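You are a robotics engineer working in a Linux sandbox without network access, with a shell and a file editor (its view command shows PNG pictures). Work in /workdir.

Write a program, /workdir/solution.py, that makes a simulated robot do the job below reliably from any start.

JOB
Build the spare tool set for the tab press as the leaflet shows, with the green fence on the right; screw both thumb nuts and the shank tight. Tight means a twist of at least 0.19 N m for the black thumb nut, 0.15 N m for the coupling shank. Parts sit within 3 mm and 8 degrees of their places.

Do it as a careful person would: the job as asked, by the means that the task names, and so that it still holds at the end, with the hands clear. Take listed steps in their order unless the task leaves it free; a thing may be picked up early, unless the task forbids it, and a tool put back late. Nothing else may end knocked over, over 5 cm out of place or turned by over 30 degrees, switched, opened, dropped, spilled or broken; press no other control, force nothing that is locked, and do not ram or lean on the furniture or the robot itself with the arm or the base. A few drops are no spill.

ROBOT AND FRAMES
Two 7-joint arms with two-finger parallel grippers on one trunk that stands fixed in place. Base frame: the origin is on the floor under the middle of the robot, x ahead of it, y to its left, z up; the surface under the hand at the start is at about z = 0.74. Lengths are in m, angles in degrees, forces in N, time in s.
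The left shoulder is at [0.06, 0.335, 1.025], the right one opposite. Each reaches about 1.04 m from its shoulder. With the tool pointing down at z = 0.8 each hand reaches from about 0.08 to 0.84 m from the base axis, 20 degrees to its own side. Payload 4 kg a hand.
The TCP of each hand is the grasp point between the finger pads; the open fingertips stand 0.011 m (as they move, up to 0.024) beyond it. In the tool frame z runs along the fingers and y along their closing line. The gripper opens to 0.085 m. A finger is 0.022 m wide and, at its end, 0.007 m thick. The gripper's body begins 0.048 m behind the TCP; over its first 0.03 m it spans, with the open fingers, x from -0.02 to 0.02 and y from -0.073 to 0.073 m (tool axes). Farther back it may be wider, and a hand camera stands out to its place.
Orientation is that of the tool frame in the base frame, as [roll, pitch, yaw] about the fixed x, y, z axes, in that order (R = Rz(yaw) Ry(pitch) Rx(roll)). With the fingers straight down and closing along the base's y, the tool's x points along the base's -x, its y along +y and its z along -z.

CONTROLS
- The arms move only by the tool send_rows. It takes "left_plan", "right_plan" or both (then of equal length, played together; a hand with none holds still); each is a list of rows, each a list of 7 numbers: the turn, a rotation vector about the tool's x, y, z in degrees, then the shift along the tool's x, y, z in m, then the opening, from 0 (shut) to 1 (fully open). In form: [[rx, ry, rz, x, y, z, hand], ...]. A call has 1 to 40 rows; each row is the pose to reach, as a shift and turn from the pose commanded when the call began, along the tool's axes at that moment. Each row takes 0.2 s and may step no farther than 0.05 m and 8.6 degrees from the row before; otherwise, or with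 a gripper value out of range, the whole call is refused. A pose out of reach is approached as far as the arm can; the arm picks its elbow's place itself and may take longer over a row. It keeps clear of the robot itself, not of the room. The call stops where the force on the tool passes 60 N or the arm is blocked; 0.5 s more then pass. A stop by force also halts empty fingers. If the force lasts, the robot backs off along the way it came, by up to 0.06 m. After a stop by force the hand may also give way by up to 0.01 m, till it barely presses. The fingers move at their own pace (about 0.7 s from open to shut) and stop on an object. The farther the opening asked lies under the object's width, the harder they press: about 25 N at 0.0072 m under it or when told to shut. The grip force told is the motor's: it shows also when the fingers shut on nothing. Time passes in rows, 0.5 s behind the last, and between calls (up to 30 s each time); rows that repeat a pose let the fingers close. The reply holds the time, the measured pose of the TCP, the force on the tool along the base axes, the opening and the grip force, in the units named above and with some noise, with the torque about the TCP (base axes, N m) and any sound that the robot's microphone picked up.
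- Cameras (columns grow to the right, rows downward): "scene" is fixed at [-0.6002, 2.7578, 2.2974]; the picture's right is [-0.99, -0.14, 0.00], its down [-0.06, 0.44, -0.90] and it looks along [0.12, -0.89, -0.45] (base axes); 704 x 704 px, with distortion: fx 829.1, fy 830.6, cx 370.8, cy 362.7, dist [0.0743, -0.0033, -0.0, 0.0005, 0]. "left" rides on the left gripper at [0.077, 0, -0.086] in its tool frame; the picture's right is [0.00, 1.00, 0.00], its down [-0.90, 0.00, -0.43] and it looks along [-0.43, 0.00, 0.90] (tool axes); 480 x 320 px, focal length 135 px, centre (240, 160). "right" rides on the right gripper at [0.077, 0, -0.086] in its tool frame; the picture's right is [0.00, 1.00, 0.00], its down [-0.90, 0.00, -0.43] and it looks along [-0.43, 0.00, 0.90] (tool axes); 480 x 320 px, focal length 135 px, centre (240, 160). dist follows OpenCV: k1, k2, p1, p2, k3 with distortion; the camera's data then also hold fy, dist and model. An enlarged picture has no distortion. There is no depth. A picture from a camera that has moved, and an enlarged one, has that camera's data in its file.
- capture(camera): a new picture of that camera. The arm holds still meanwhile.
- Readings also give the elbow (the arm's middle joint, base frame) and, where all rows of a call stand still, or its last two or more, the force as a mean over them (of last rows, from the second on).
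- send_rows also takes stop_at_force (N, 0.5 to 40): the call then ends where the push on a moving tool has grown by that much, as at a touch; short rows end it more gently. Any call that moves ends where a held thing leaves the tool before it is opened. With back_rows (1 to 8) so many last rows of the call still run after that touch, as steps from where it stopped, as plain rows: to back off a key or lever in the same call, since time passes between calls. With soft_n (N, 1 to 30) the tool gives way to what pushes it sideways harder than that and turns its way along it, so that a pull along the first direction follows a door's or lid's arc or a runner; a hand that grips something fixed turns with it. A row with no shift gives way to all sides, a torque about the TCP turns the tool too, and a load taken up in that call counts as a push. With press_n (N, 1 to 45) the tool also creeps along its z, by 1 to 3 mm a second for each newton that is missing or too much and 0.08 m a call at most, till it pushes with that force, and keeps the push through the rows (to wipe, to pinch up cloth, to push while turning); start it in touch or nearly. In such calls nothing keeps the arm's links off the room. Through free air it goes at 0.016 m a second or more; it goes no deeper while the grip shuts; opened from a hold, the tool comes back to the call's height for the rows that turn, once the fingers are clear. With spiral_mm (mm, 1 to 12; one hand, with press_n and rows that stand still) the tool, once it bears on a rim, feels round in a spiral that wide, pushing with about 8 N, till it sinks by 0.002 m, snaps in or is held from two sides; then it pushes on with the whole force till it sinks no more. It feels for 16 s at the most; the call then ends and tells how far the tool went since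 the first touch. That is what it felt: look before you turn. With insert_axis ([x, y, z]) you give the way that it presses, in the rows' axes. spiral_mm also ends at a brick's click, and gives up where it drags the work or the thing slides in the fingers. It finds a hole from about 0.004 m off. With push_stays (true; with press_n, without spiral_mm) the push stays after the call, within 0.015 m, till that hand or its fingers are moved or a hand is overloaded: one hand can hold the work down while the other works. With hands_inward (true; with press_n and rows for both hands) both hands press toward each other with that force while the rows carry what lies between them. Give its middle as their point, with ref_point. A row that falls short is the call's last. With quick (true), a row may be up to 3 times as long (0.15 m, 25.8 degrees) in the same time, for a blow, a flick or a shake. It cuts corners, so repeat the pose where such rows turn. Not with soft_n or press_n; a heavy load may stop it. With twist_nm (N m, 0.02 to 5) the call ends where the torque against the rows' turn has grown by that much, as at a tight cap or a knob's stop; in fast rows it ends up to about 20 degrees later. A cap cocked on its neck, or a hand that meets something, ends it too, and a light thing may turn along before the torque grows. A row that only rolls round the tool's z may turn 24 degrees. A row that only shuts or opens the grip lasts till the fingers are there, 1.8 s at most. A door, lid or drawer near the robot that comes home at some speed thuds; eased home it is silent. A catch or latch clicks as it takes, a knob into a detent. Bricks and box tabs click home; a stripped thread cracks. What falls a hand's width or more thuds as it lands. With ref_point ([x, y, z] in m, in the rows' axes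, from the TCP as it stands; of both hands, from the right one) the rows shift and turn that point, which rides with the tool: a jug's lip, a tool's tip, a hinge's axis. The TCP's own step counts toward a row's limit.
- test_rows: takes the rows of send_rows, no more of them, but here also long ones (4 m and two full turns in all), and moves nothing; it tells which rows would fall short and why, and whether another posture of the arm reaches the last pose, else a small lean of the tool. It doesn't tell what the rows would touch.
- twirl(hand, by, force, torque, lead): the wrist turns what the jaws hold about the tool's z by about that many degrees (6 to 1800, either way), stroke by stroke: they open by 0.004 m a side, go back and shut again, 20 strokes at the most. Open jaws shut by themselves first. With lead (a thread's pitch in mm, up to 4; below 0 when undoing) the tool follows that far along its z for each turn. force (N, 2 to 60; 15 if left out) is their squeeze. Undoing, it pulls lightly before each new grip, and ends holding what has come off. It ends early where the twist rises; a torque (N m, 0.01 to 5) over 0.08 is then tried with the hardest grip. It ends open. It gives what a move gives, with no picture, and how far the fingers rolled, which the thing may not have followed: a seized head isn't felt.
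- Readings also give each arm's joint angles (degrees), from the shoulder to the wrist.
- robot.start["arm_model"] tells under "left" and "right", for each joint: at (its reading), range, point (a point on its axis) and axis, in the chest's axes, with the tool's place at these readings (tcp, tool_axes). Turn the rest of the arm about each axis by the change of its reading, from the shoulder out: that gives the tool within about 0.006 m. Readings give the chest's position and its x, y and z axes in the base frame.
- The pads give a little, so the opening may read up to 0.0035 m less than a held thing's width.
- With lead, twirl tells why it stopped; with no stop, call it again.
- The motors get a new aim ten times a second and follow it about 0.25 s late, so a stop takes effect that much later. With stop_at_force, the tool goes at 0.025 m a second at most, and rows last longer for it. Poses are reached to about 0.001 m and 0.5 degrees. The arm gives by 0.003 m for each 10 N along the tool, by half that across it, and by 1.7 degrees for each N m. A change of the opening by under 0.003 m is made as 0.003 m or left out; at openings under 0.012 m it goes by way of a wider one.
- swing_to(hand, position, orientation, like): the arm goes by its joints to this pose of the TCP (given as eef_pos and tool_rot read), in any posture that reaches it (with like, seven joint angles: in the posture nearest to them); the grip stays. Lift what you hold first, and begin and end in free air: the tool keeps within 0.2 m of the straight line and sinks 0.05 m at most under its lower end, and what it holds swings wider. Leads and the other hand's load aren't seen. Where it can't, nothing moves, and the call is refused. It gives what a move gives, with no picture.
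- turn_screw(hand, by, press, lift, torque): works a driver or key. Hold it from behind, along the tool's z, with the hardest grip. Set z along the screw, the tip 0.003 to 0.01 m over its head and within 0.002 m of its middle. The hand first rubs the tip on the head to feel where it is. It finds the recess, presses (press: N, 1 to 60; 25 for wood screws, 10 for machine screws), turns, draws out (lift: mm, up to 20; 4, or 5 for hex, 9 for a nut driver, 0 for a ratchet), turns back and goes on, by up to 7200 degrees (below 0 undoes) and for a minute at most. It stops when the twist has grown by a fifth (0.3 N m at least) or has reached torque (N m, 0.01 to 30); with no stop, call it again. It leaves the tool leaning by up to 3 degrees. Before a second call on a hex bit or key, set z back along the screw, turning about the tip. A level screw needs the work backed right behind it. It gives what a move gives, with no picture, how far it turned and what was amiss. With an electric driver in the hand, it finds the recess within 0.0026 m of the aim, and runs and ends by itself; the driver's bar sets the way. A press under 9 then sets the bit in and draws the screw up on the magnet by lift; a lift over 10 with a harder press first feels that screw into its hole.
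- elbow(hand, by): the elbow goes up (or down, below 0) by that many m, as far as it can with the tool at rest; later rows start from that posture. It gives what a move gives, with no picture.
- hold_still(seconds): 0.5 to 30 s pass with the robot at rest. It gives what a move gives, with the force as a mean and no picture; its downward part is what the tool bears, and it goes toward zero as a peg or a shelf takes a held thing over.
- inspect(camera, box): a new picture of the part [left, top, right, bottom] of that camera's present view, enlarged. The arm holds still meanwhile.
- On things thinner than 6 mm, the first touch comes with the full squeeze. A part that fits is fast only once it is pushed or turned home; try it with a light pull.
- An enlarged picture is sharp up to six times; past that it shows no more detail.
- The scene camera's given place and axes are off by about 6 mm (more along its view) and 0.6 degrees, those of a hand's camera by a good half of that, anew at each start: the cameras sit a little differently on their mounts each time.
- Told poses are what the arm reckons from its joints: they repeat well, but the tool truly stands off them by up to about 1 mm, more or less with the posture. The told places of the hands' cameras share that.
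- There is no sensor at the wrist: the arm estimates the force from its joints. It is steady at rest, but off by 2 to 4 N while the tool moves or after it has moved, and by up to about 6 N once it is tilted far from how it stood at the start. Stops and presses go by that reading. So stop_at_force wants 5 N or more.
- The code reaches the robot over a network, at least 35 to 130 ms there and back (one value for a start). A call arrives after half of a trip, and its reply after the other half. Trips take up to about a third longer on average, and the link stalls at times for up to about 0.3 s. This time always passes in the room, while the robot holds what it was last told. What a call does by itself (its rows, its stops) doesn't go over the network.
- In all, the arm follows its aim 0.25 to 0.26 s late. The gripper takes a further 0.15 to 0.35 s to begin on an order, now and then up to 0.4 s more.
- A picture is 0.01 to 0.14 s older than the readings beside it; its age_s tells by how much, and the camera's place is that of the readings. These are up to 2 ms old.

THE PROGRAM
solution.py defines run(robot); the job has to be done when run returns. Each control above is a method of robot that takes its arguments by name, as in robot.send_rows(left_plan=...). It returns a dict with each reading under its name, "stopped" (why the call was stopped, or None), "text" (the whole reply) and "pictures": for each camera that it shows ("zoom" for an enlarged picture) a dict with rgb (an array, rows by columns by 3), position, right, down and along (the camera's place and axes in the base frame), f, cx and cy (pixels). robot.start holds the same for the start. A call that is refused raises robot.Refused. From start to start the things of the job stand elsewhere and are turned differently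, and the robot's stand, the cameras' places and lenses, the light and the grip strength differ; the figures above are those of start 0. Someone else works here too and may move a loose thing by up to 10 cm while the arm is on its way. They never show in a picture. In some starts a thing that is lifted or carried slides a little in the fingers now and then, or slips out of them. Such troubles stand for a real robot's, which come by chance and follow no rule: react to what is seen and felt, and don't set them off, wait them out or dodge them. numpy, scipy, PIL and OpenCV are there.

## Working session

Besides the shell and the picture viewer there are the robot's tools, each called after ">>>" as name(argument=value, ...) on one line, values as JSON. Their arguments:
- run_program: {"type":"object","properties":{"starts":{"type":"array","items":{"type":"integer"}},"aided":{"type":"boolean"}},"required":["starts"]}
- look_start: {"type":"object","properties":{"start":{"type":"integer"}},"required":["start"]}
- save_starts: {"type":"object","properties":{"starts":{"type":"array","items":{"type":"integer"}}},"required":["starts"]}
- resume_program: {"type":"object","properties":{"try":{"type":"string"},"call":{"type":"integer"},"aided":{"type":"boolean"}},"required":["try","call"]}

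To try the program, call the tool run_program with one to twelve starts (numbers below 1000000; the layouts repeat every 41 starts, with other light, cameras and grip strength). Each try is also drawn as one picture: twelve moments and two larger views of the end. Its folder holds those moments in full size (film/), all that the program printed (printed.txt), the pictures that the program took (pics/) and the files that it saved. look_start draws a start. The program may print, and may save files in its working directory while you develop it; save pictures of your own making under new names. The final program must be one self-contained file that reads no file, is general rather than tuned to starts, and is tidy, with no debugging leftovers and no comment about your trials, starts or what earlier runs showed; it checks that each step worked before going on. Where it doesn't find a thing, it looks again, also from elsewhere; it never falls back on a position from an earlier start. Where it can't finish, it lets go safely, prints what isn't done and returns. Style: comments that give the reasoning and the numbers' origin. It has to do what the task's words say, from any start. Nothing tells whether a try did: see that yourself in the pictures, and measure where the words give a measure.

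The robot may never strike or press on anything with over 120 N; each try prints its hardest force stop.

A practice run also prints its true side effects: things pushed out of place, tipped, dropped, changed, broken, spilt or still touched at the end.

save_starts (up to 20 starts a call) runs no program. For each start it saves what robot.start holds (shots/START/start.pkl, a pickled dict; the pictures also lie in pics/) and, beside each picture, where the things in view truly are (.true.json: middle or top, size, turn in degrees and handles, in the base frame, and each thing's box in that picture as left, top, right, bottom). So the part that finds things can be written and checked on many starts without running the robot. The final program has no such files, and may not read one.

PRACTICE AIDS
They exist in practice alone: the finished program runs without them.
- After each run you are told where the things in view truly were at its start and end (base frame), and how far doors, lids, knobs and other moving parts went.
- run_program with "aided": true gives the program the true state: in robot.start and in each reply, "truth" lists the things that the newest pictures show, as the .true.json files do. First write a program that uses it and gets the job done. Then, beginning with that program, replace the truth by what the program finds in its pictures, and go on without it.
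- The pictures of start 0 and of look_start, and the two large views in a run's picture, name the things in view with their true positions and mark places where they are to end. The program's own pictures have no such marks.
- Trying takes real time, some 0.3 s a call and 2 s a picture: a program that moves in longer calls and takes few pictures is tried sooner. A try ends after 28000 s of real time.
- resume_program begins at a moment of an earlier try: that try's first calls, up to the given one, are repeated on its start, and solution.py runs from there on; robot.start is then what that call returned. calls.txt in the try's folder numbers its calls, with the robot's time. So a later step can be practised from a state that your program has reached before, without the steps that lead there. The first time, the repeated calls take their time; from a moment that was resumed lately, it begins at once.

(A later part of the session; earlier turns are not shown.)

>>> run_program(starts=[202,82,87,109,114,86,90,91,92,97])

```text
start 202: the program ran to its end; ended at 2071 s after 780 calls; force stops 0; side effects: none; picture: runs/029_start202/film.png
truly, at the start (base frame, m): tool base middle [0.589, 0.006, 0.782], turned -88.0 degrees; anvil insulator middle [0.783, -0.255, 0.75], turned 18.0 degrees; bakelite bed middle [0.709, -0.012, 0.745], turned -82.0 degrees; steel anvil middle [0.486, 0.076, 0.748], turned -62.0 degrees; riser bar middle [0.406, 0.255, 0.745], turned -121.0 degrees; end stop middle [0.478, -0.026, 0.744], turned -101.0 degrees; slotted clamp middle [0.577, -0.149, 0.743], turned 79.0 degrees; setting sleeve middle [0.512, 0.18, 0.762], turned -173.0 degrees; steel anvil middle [0.679, -0.144, 0.748], turned 160.0 degrees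; riser bar middle [0.428, 0.198, 0.745], turned -72.0 degrees; side fence middle [0.622, 0.237, 0.744], turned 29.0 degrees; slotted clamp middle [0.879, 0.274, 0.743], turned -148.0 degrees; setting sleeve middle [0.483, -0.084, 0.762], turned -86.0 degrees; ram plate middle [0.794, 0.042, 0.765], turned -87.0 degrees; smoked guard middle [0.754, 0.207, 0.769], turned -97.0 degrees; black thumb nut middle [0.781, -0.125, 0.747], turned 156.0 degrees
truly, at the end (base frame, m): tool base middle [0.589, 0.006, 0.782], turned -88.0 degrees; anvil insulator middle [0.626, 0.007, 0.766], turned -88.0 degrees; bakelite bed middle [0.575, 0.005, 0.772], turned 92.0 degrees; steel anvil middle [0.627, -0.013, 0.769], turned 92.0 degrees; riser bar middle [0.578, -0.053, 0.761], turned -88.0 degrees; end stop middle [0.573, 0.063, 0.781], turned -88.0 degrees; slotted clamp middle [0.574, 0.063, 0.788], turned 91.0 degrees; setting sleeve middle [0.623, 0.072, 0.778], turned -52.0 degrees; steel anvil middle [0.625, 0.028, 0.769], turned -88.0 degrees; riser bar middle [0.574, 0.063, 0.761], turned -88.0 degrees; side fence middle [0.578, -0.053, 0.781], turned 92.0 degrees; slotted clamp middle [0.578, -0.053, 0.788], turned 93.0 degrees; setting sleeve middle [0.627, -0.057, 0.778], turned -140.0 degrees; ram plate middle [0.62, 0.007, 0.805], turned -88.0 degrees; smoked guard middle [0.606, 0.006, 0.818], turned -88.0 degrees; black thumb nut middle [0.561, -0.053, 0.799], turned -126.0 degrees
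slotted clamp: the fingers met something on their way to the slotted clamp
slotted clamp: the fingers met something on their way to the slotted clamp
slotted clamp: the fingers met something on their way to the slotted clamp
The tool set is built, and the nuts and the shank are tight.

start 82: the program ran to its end; ended at 1717 s after 600 calls; force stops 0; side effects: none; picture: runs/029_start82/film.png
truly, at the start (base frame, m): tool base middle [0.566, 0.064, 0.782], turned -100.0 degrees; anvil insulator middle [0.528, -0.203, 0.75], turned -164.0 degrees; bakelite bed middle [0.398, -0.024, 0.745], turned -81.0 degrees; steel anvil middle [0.646, -0.168, 0.748], turned 113.0 degrees; riser bar middle [0.43, 0.116, 0.745], turned 31.0 degrees; end stop middle [0.4, 0.207, 0.744], turned -99.0 degrees; slotted clamp middle [0.382, 0.113, 0.743], turned 0.0 degrees; setting sleeve middle [0.559, -0.09, 0.762], turned -134.0 degrees; steel anvil middle [0.481, -0.116, 0.748], turned -92.0 degrees; riser bar middle [0.657, 0.255, 0.745], turned 81.0 degrees; side fence middle [0.546, 0.261, 0.744], turned -150.0 degrees; slotted clamp middle [0.456, 0.298, 0.743], turned -109.0 degrees; setting sleeve middle [0.424, -0.148, 0.762], turned -57.0 degrees; ram plate middle [0.709, 0.089, 0.758], turned -67.0 degrees; smoked guard middle [0.749, 0.261, 0.769], turned -75.0 degrees; black thumb nut middle [0.696, -0.209, 0.747], turned 86.0 degrees
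truly, at the end (base frame, m): tool base middle [0.566, 0.064, 0.782], turned -100.0 degrees; anvil insulator middle [0.602, 0.058, 0.766], turned 80.0 degrees; bakelite bed middle [0.553, 0.067, 0.772], turned 80.0 degrees; steel anvil middle [0.598, 0.037, 0.769], turned -100.0 degrees; riser bar middle [0.562, 0.123, 0.761], turned 81.0 degrees; end stop middle [0.563, 0.124, 0.781], turned -100.0 degrees; slotted clamp middle [0.543, 0.009, 0.788], turned 81.0 degrees; setting sleeve middle [0.612, 0.121, 0.778], turned -159.0 degrees; steel anvil middle [0.606, 0.079, 0.769], turned -99.0 degrees; riser bar middle [0.543, 0.009, 0.761], turned 81.0 degrees; side fence middle [0.543, 0.009, 0.781], turned -100.0 degrees; slotted clamp middle [0.563, 0.123, 0.788], turned -100.0 degrees; setting sleeve middle [0.591, -0.006, 0.778], turned -112.0 degrees; ram plate middle [0.596, 0.059, 0.805], turned -100.0 degrees; smoked guard middle [0.583, 0.06, 0.818], turned 80.0 degrees; black thumb nut middle [0.527, 0.012, 0.799], turned -54.0 degrees
end stop: the end stop isn't seen where it was
ram plate: the fingers met something on their way to the ram plate
The tool set is built, and the nuts and the shank are tight.

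start 87: the program ran to its end; ended at 1537 s after 548 calls; force stops 0; side effects: none; picture: runs/029_start87/film.png
truly, at the start (base frame, m): tool base middle [0.535, -0.045, 0.782], turned -90.0 degrees; anvil insulator middle [0.542, -0.262, 0.75], turned 3.0 degrees; bakelite bed middle [0.652, -0.087, 0.745], turned -95.0 degrees; steel anvil middle [0.547, -0.175, 0.748], turned 27.0 degrees; riser bar middle [0.444, 0.177, 0.745], turned -49.0 degrees; end stop middle [0.409, -0.038, 0.744], turned -135.0 degrees; slotted clamp middle [0.342, 0.152, 0.743], turned -42.0 degrees; setting sleeve middle [0.654, -0.236, 0.762], turned -33.0 degrees; steel anvil middle [0.482, -0.193, 0.748], turned 5.0 degrees; riser bar middle [0.57, 0.088, 0.745], turned -14.0 degrees; side fence middle [0.335, 0.008, 0.744], turned -8.0 degrees; slotted clamp middle [0.574, 0.186, 0.743], turned 94.0 degrees; setting sleeve middle [0.418, -0.135, 0.762], turned 107.0 degrees; ram plate middle [0.713, 0.015, 0.759], turned 49.0 degrees; smoked guard middle [0.742, 0.179, 0.769], turned -88.0 degrees; black thumb nut middle [0.304, -0.209, 0.747], turned -160.0 degrees
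truly, at the end (base frame, m): tool base middle [0.535, -0.045, 0.782], turned -90.0 degrees; anvil insulator middle [0.572, -0.045, 0.766], turned -90.0 degrees; bakelite bed middle [0.521, -0.045, 0.772], turned -90.0 degrees; steel anvil middle [0.571, -0.065, 0.769], turned 90.0 degrees; riser bar middle [0.522, -0.104, 0.761], turned -90.0 degrees; end stop middle [0.522, 0.013, 0.781], turned -90.0 degrees; slotted clamp middle [0.522, -0.103, 0.788], turned 90.0 degrees; setting sleeve middle [0.571, 0.02, 0.778], turned 19.0 degrees; steel anvil middle [0.571, -0.024, 0.769], turned 90.0 degrees; riser bar middle [0.522, 0.013, 0.761], turned 90.0 degrees; side fence middle [0.521, -0.103, 0.781], turned -90.0 degrees; slotted clamp middle [0.522, 0.013, 0.788], turned 90.0 degrees; setting sleeve middle [0.571, -0.109, 0.778], turned 51.0 degrees; ram plate middle [0.566, -0.044, 0.805], turned -90.0 degrees; smoked guard middle [0.552, -0.045, 0.818], turned 90.0 degrees; black thumb nut middle [0.505, -0.103, 0.799], turned 70.0 degrees
The tool set is built, and the nuts and the shank are tight.

start 109: the program ran to its end; ended at 1621 s after 593 calls; force stops 0; side effects: none; picture: runs/029_start109/film.png
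truly, at the start (base frame, m): tool base middle [0.645, 0.019, 0.782], turned 93.0 degrees; anvil insulator middle [0.805, -0.232, 0.75], turned -26.0 degrees; bakelite bed middle [0.755, 0.009, 0.745], turned -90.0 degrees; steel anvil middle [0.772, -0.162, 0.748], turned 165.0 degrees; riser bar middle [0.52, 0.029, 0.745], turned -165.0 degrees; end stop middle [0.432, 0.093, 0.744], turned 124.0 degrees; slotted clamp middle [0.602, 0.14, 0.743], turned -111.0 degrees; setting sleeve middle [0.678, -0.284, 0.762], turned -111.0 degrees; steel anvil middle [0.501, 0.111, 0.748], turned 128.0 degrees; riser bar middle [0.503, 0.307, 0.745], turned 133.0 degrees; side fence middle [0.74, 0.261, 0.744], turned -12.0 degrees; slotted clamp middle [0.681, 0.179, 0.743], turned -180.0 degrees; setting sleeve middle [0.724, -0.276, 0.762], turned 119.0 degrees; ram plate middle [0.814, 0.023, 0.756], turned 98.0 degrees; smoked guard middle [0.816, 0.219, 0.769], turned -104.0 degrees; black thumb nut middle [0.662, -0.17, 0.747], turned 34.0 degrees
truly, at the end (base frame, m): tool base middle [0.645, 0.02, 0.782], turned 93.0 degrees; anvil insulator middle [0.609, 0.018, 0.766], turned 93.0 degrees; bakelite bed middle [0.659, 0.02, 0.772], turned 93.0 degrees; steel anvil middle [0.608, 0.039, 0.769], turned -87.0 degrees; riser bar middle [0.661, -0.038, 0.761], turned 93.0 degrees; end stop middle [0.663, -0.038, 0.781], turned 93.0 degrees; slotted clamp middle [0.656, 0.078, 0.788], turned -87.0 degrees; setting sleeve middle [0.612, -0.046, 0.778], turned -139.0 degrees; steel anvil middle [0.61, -0.003, 0.769], turned 92.0 degrees; riser bar middle [0.655, 0.078, 0.761], turned 93.0 degrees; side fence middle [0.656, 0.078, 0.781], turned 92.0 degrees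; slotted clamp middle [0.662, -0.038, 0.788], turned -87.0 degrees; setting sleeve middle [0.606, 0.082, 0.778], turned 100.0 degrees; ram plate middle [0.614, 0.018, 0.805], turned 93.0 degrees; smoked guard middle [0.628, 0.018, 0.818], turned -87.0 degrees; black thumb nut middle [0.678, -0.037, 0.799], turned 84.0 degrees
The tool set is built, and the nuts and the shank are tight.

start 114: the program ran to its end; ended at 1643 s after 602 calls; force stops 0; side effects: none; picture: runs/029_start114/film.png
truly, at the start (base frame, m): tool base middle [0.544, 0.036, 0.782], turned -85.0 degrees; anvil insulator middle [0.478, -0.124, 0.75], turned -20.0 degrees; bakelite bed middle [0.66, 0.055, 0.745], turned -90.0 degrees; steel anvil middle [0.435, 0.059, 0.748], turned 76.0 degrees; riser bar middle [0.311, 0.198, 0.745], turned 68.0 degrees; end stop middle [0.483, 0.233, 0.744], turned -75.0 degrees; slotted clamp middle [0.446, 0.165, 0.743], turned -68.0 degrees; setting sleeve middle [0.792, -0.249, 0.762], turned -78.0 degrees; steel anvil middle [0.659, -0.125, 0.748], turned 22.0 degrees; riser bar middle [0.385, 0.229, 0.745], turned -164.0 degrees; side fence middle [0.587, 0.286, 0.744], turned 171.0 degrees; slotted clamp middle [0.312, 0.267, 0.743], turned -129.0 degrees; setting sleeve middle [0.771, -0.172, 0.762], turned -131.0 degrees; ram plate middle [0.717, 0.084, 0.756], turned -94.0 degrees; smoked guard middle [0.678, 0.276, 0.769], turned -108.0 degrees; black thumb nut middle [0.722, -0.093, 0.747], turned 157.0 degrees
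truly, at the end (base frame, m): tool base middle [0.544, 0.036, 0.782], turned -85.0 degrees; anvil insulator middle [0.58, 0.039, 0.766], turned -85.0 degrees; bakelite bed middle [0.53, 0.034, 0.772], turned -85.0 degrees; steel anvil middle [0.582, 0.018, 0.769], turned 94.0 degrees; riser bar middle [0.535, -0.023, 0.761], turned 95.0 degrees; end stop middle [0.525, 0.092, 0.781], turned -85.0 degrees; slotted clamp middle [0.526, 0.092, 0.788], turned -85.0 degrees; setting sleeve middle [0.585, -0.025, 0.778], turned 11.0 degrees; steel anvil middle [0.578, 0.06, 0.769], turned 95.0 degrees; riser bar middle [0.526, 0.093, 0.761], turned -85.0 degrees; side fence middle [0.535, -0.023, 0.781], turned -85.0 degrees; slotted clamp middle [0.535, -0.023, 0.788], turned -86.0 degrees; setting sleeve middle [0.575, 0.103, 0.778], turned 118.0 degrees; ram plate middle [0.574, 0.038, 0.805], turned -86.0 degrees; smoked guard middle [0.561, 0.037, 0.818], turned 95.0 degrees; black thumb nut middle [0.519, -0.025, 0.799], turned -120.0 degrees
bed: the bed isn't seen where it was
The tool set is built, and the nuts and the shank are tight.

start 86: the program ran to its end; ended at 1613 s after 594 calls; force stops 0; side effects: none; picture: runs/029_start86/film.png
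truly, at the start (base frame, m): tool base middle [0.546, -0.02, 0.782], turned -6.0 degrees; anvil insulator middle [0.664, -0.159, 0.75], turned 137.0 degrees; bakelite bed middle [0.701, -0.017, 0.745], turned -85.0 degrees; steel anvil middle [0.408, 0.023, 0.748], turned 10.0 degrees; riser bar middle [0.664, 0.119, 0.745], turned 44.0 degrees; end stop middle [0.507, 0.118, 0.744], turned -92.0 degrees; slotted clamp middle [0.593, 0.112, 0.743], turned 90.0 degrees; setting sleeve middle [0.72, -0.342, 0.762], turned -45.0 degrees; steel anvil middle [0.581, -0.269, 0.748], turned 6.0 degrees; riser bar middle [0.423, 0.119, 0.745], turned -163.0 degrees; side fence middle [0.663, 0.207, 0.744], turned 15.0 degrees; slotted clamp middle [0.508, 0.234, 0.743], turned -145.0 degrees; setting sleeve middle [0.769, -0.189, 0.762], turned -28.0 degrees; ram plate middle [0.746, -0.032, 0.758], turned 90.0 degrees; smoked guard middle [0.797, 0.118, 0.769], turned -105.0 degrees; black thumb nut middle [0.461, -0.144, 0.747], turned -99.0 degrees
truly, at the end (base frame, m): tool base middle [0.546, -0.02, 0.782], turned -6.0 degrees; anvil insulator middle [0.551, 0.016, 0.766], turned 174.0 degrees; bakelite bed middle [0.545, -0.034, 0.772], turned 174.0 degrees; steel anvil middle [0.571, 0.013, 0.769], turned -7.0 degrees; riser bar middle [0.603, -0.041, 0.761], turned -6.0 degrees; end stop middle [0.487, -0.029, 0.781], turned 174.0 degrees; slotted clamp middle [0.488, -0.028, 0.788], turned -7.0 degrees; setting sleeve middle [0.487, 0.022, 0.778], turned -42.0 degrees; steel anvil middle [0.531, 0.018, 0.769], turned -6.0 degrees; riser bar middle [0.487, -0.027, 0.761], turned 174.0 degrees; side fence middle [0.603, -0.042, 0.781], turned -7.0 degrees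; slotted clamp middle [0.602, -0.041, 0.788], turned 173.0 degrees; setting sleeve middle [0.614, 0.008, 0.778], turned 116.0 degrees; ram plate middle [0.549, 0.01, 0.805], turned -7.0 degrees; smoked guard middle [0.548, -0.004, 0.818], turned -7.0 degrees; black thumb nut middle [0.485, -0.044, 0.799], turned -141.0 degrees
side fence: the fingers shut on 0 mm, not on the side fence
The tool set is built, and the nuts and the shank are tight.

start 90: the program ran to its end; ended at 1700 s after 621 calls; force stops 0; side effects: none; picture: runs/029_start90/film.png
truly, at the start (base frame, m): tool base middle [0.595, 0.119, 0.782], turned -93.0 degrees; anvil insulator middle [0.566, -0.186, 0.75], turned 30.0 degrees; bakelite bed middle [0.71, 0.134, 0.745], turned 90.0 degrees; steel anvil middle [0.612, -0.084, 0.748], turned 93.0 degrees; riser bar middle [0.451, 0.093, 0.745], turned -98.0 degrees; end stop middle [0.513, 0.353, 0.744], turned 23.0 degrees; slotted clamp middle [0.473, 0.294, 0.743], turned -86.0 degrees; setting sleeve middle [0.495, -0.069, 0.762], turned -21.0 degrees; steel anvil middle [0.554, -0.023, 0.748], turned -126.0 degrees; riser bar middle [0.581, 0.243, 0.745], turned 93.0 degrees; side fence middle [0.657, 0.247, 0.744], turned -77.0 degrees; slotted clamp middle [0.626, 0.334, 0.743], turned -82.0 degrees; setting sleeve middle [0.687, 0.006, 0.762], turned -64.0 degrees; ram plate middle [0.803, 0.079, 0.765], turned -91.0 degrees; smoked guard middle [0.766, 0.303, 0.769], turned -108.0 degrees; black thumb nut middle [0.667, -0.111, 0.747], turned 59.0 degrees
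truly, at the end (base frame, m): tool base middle [0.595, 0.119, 0.782], turned -93.0 degrees; anvil insulator middle [0.631, 0.117, 0.766], turned 87.0 degrees; bakelite bed middle [0.581, 0.119, 0.772], turned -93.0 degrees; steel anvil middle [0.63, 0.097, 0.769], turned 87.0 degrees; riser bar middle [0.579, 0.061, 0.761], turned -92.0 degrees; end stop middle [0.584, 0.177, 0.781], turned 88.0 degrees; slotted clamp middle [0.584, 0.177, 0.788], turned -92.0 degrees; setting sleeve middle [0.634, 0.181, 0.778], turned -38.0 degrees; steel anvil middle [0.632, 0.137, 0.769], turned 87.0 degrees; riser bar middle [0.584, 0.177, 0.761], turned 88.0 degrees; side fence middle [0.578, 0.061, 0.781], turned 87.0 degrees; slotted clamp middle [0.579, 0.062, 0.788], turned -93.0 degrees; setting sleeve middle [0.627, 0.053, 0.778], turned -33.0 degrees; ram plate middle [0.626, 0.117, 0.805], turned -93.0 degrees; smoked guard middle [0.612, 0.117, 0.818], turned 87.0 degrees; black thumb nut middle [0.562, 0.062, 0.799], turned -41.0 degrees
bed: the left arm was stopped in row 5 (left hand): the held thing left the tool; the commanded pose is now the measured one
bed: the bed has slipped out
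side fence: the left arm was stopped in row 5 (left hand): the held thing left the tool; the commanded pose is now the measured one
The tool set is built, and the nuts and the shank are tight.

start 91: the program ran to its end; ended at 1789 s after 582 calls; force stops 0; side effects: none; picture: runs/029_start91/film.png
truly, at the start (base frame, m): tool base middle [0.547, 0.053, 0.782], turned -87.0 degrees; anvil insulator middle [0.471, -0.188, 0.75], turned -31.0 degrees; bakelite bed middle [0.677, 0.073, 0.745], turned 82.0 degrees; steel anvil middle [0.434, 0.007, 0.748], turned 62.0 degrees; riser bar middle [0.467, 0.18, 0.745], turned 112.0 degrees; end stop middle [0.625, 0.327, 0.744], turned 91.0 degrees; slotted clamp middle [0.645, 0.196, 0.743], turned -38.0 degrees; setting sleeve middle [0.455, -0.248, 0.762], turned 156.0 degrees; steel anvil middle [0.473, -0.073, 0.748], turned 175.0 degrees; riser bar middle [0.549, 0.22, 0.745], turned 82.0 degrees; side fence middle [0.328, 0.125, 0.744], turned 89.0 degrees; slotted clamp middle [0.462, 0.301, 0.743], turned 52.0 degrees; setting sleeve middle [0.647, -0.056, 0.762], turned -69.0 degrees; ram plate middle [0.719, 0.02, 0.756], turned -93.0 degrees; smoked guard middle [0.745, 0.244, 0.769], turned -77.0 degrees; black thumb nut middle [0.574, -0.076, 0.747], turned -63.0 degrees
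truly, at the end (base frame, m): tool base middle [0.547, 0.053, 0.782], turned -87.0 degrees; anvil insulator middle [0.583, 0.056, 0.766], turned -87.0 degrees; bakelite bed middle [0.533, 0.052, 0.772], turned 93.0 degrees; steel anvil middle [0.582, 0.076, 0.769], turned 93.0 degrees; riser bar middle [0.537, -0.006, 0.761], turned 93.0 degrees; end stop middle [0.529, 0.11, 0.781], turned 94.0 degrees; slotted clamp middle [0.529, 0.111, 0.788], turned -87.0 degrees; setting sleeve middle [0.587, -0.009, 0.778], turned 53.0 degrees; steel anvil middle [0.584, 0.034, 0.769], turned 93.0 degrees; riser bar middle [0.53, 0.11, 0.761], turned 93.0 degrees; side fence middle [0.537, -0.006, 0.781], turned 93.0 degrees; slotted clamp middle [0.537, -0.005, 0.788], turned 93.0 degrees; setting sleeve middle [0.579, 0.12, 0.778], turned -80.0 degrees; ram plate middle [0.578, 0.055, 0.805], turned -87.0 degrees; smoked guard middle [0.564, 0.054, 0.818], turned -87.0 degrees; black thumb nut middle [0.513, 0.109, 0.799], turned 103.0 degrees
The tool set is built, and the nuts and the shank are tight.

start 92: the program ran to its end; ended at 3066 s after 1228 calls; force stops 0; side effects: none; picture: runs/029_start92/film.png
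truly, at the start (base frame, m): tool base middle [0.58, -0.021, 0.782], turned -85.0 degrees; anvil insulator middle [0.553, -0.22, 0.75], turned -79.0 degrees; bakelite bed middle [0.704, -0.027, 0.745], turned -90.0 degrees; steel anvil middle [0.68, 0.107, 0.748], turned 2.0 degrees; riser bar middle [0.372, 0.194, 0.745], turned 2.0 degrees; end stop middle [0.421, 0.111, 0.744], turned -9.0 degrees; slotted clamp middle [0.524, 0.27, 0.743], turned 30.0 degrees; setting sleeve middle [0.81, -0.237, 0.762], turned 103.0 degrees; steel anvil middle [0.735, -0.139, 0.748], turned 180.0 degrees; riser bar middle [0.579, 0.153, 0.745], turned 145.0 degrees; side fence middle [0.677, 0.281, 0.744], turned 86.0 degrees; slotted clamp middle [0.739, 0.083, 0.743], turned -90.0 degrees; setting sleeve middle [0.611, -0.239, 0.762], turned 57.0 degrees; ram plate middle [0.769, -0.026, 0.76], turned 60.0 degrees; smoked guard middle [0.775, 0.207, 0.769], turned -83.0 degrees; black thumb nut middle [0.446, -0.058, 0.747], turned -74.0 degrees
truly, at the end (base frame, m): tool base middle [0.58, -0.021, 0.782], turned -85.0 degrees; anvil insulator middle [0.617, -0.018, 0.766], turned -85.0 degrees; bakelite bed middle [0.567, -0.022, 0.772], turned -85.0 degrees; steel anvil middle [0.615, 0.002, 0.769], turned -85.0 degrees; riser bar middle [0.572, -0.081, 0.761], turned 95.0 degrees; end stop middle [0.562, 0.035, 0.781], turned 95.0 degrees; slotted clamp middle [0.562, 0.035, 0.788], turned 95.0 degrees; setting sleeve middle [0.622, -0.082, 0.778], turned -153.0 degrees; steel anvil middle [0.619, -0.038, 0.769], turned -85.0 degrees; riser bar middle [0.562, 0.036, 0.761], turned -84.0 degrees; side fence middle [0.572, -0.08, 0.781], turned 95.0 degrees;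 slotted clamp middle [0.572, -0.08, 0.788], turned -85.0 degrees; setting sleeve middle [0.611, 0.046, 0.778], turned 48.0 degrees; ram plate middle [0.622, -0.017, 0.805], turned 95.0 degrees; smoked guard middle [0.593, -0.012, 0.791], turned -86.0 degrees; black thumb nut middle [0.546, 0.034, 0.799], turned 174.0 degrees
guard: it isn't seen at its place
guard: no way is found to take the guard
guard: the guard isn't seen where it was
guard: no way is found to take the guard
guard: the guard isn't seen where it was
guard: the guard isn't seen where it was
guard: the guard isn't seen where it was
guard: the guard isn't seen where it was
guard: it isn't seen at its place
guard: no way is found to take the guard
guard: no way is found to take the guard
guard: no way is found to take the guard
guard: no way is found to take the guard
guard: no way is found to take the guard
Stopped: the guard can't be built in. Not done: guard

start 97: the program ran to its end; ended at 1510 s after 561 calls; force stops 0; side effects: none; picture: runs/029_start97/film.png
truly, at the start (base frame, m): tool base middle [0.419, 0.096, 0.782], turned 144.0 degrees; anvil insulator middle [0.451, -0.104, 0.75], turned 98.0 degrees; bakelite bed middle [0.669, 0.029, 0.745], turned -104.0 degrees; steel anvil middle [0.351, -0.118, 0.748], turned 41.0 degrees; riser bar middle [0.529, -0.103, 0.745], turned -95.0 degrees; end stop middle [0.401, 0.302, 0.744], turned 14.0 degrees; slotted clamp middle [0.73, 0.163, 0.743], turned -89.0 degrees; setting sleeve middle [0.728, -0.119, 0.762], turned -54.0 degrees; steel anvil middle [0.583, 0.165, 0.748], turned -175.0 degrees; riser bar middle [0.614, 0.234, 0.745], turned -75.0 degrees; side fence middle [0.566, 0.318, 0.744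], turned 53.0 degrees; slotted clamp middle [0.695, 0.337, 0.743], turned -89.0 degrees; setting sleeve middle [0.587, 0.108, 0.762], turned 17.0 degrees; ram plate middle [0.752, 0.055, 0.765], turned -90.0 degrees; smoked guard middle [0.704, 0.242, 0.769], turned -76.0 degrees; black thumb nut middle [0.752, -0.169, 0.747], turned 15.0 degrees
truly, at the end (base frame, m): tool base middle [0.419, 0.096, 0.782], turned 144.0 degrees; anvil insulator middle [0.398, 0.067, 0.766], turned 144.0 degrees; bakelite bed middle [0.428, 0.107, 0.772], turned -36.0 degrees; steel anvil middle [0.414, 0.055, 0.769], turned 144.0 degrees; riser bar middle [0.38, 0.141, 0.761], turned -36.0 degrees; end stop middle [0.474, 0.073, 0.781], turned 144.0 degrees; slotted clamp middle [0.381, 0.141, 0.788], turned 144.0 degrees; setting sleeve middle [0.346, 0.104, 0.778], turned -73.0 degrees; steel anvil middle [0.382, 0.078, 0.769], turned 144.0 degrees; riser bar middle [0.474, 0.072, 0.761], turned 144.0 degrees; side fence middle [0.381, 0.141, 0.781], turned 144.0 degrees; slotted clamp middle [0.474, 0.073, 0.788], turned 144.0 degrees; setting sleeve middle [0.45, 0.029, 0.778], turned -43.0 degrees; ram plate middle [0.401, 0.071, 0.805], turned 144.0 degrees; smoked guard middle [0.409, 0.082, 0.818], turned -36.0 degrees; black thumb nut middle [0.39, 0.154, 0.799], turned 123.0 degrees
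insulator: the insulator isn't seen where it was
The tool set is built, and the nuts and the shank are tight.
```

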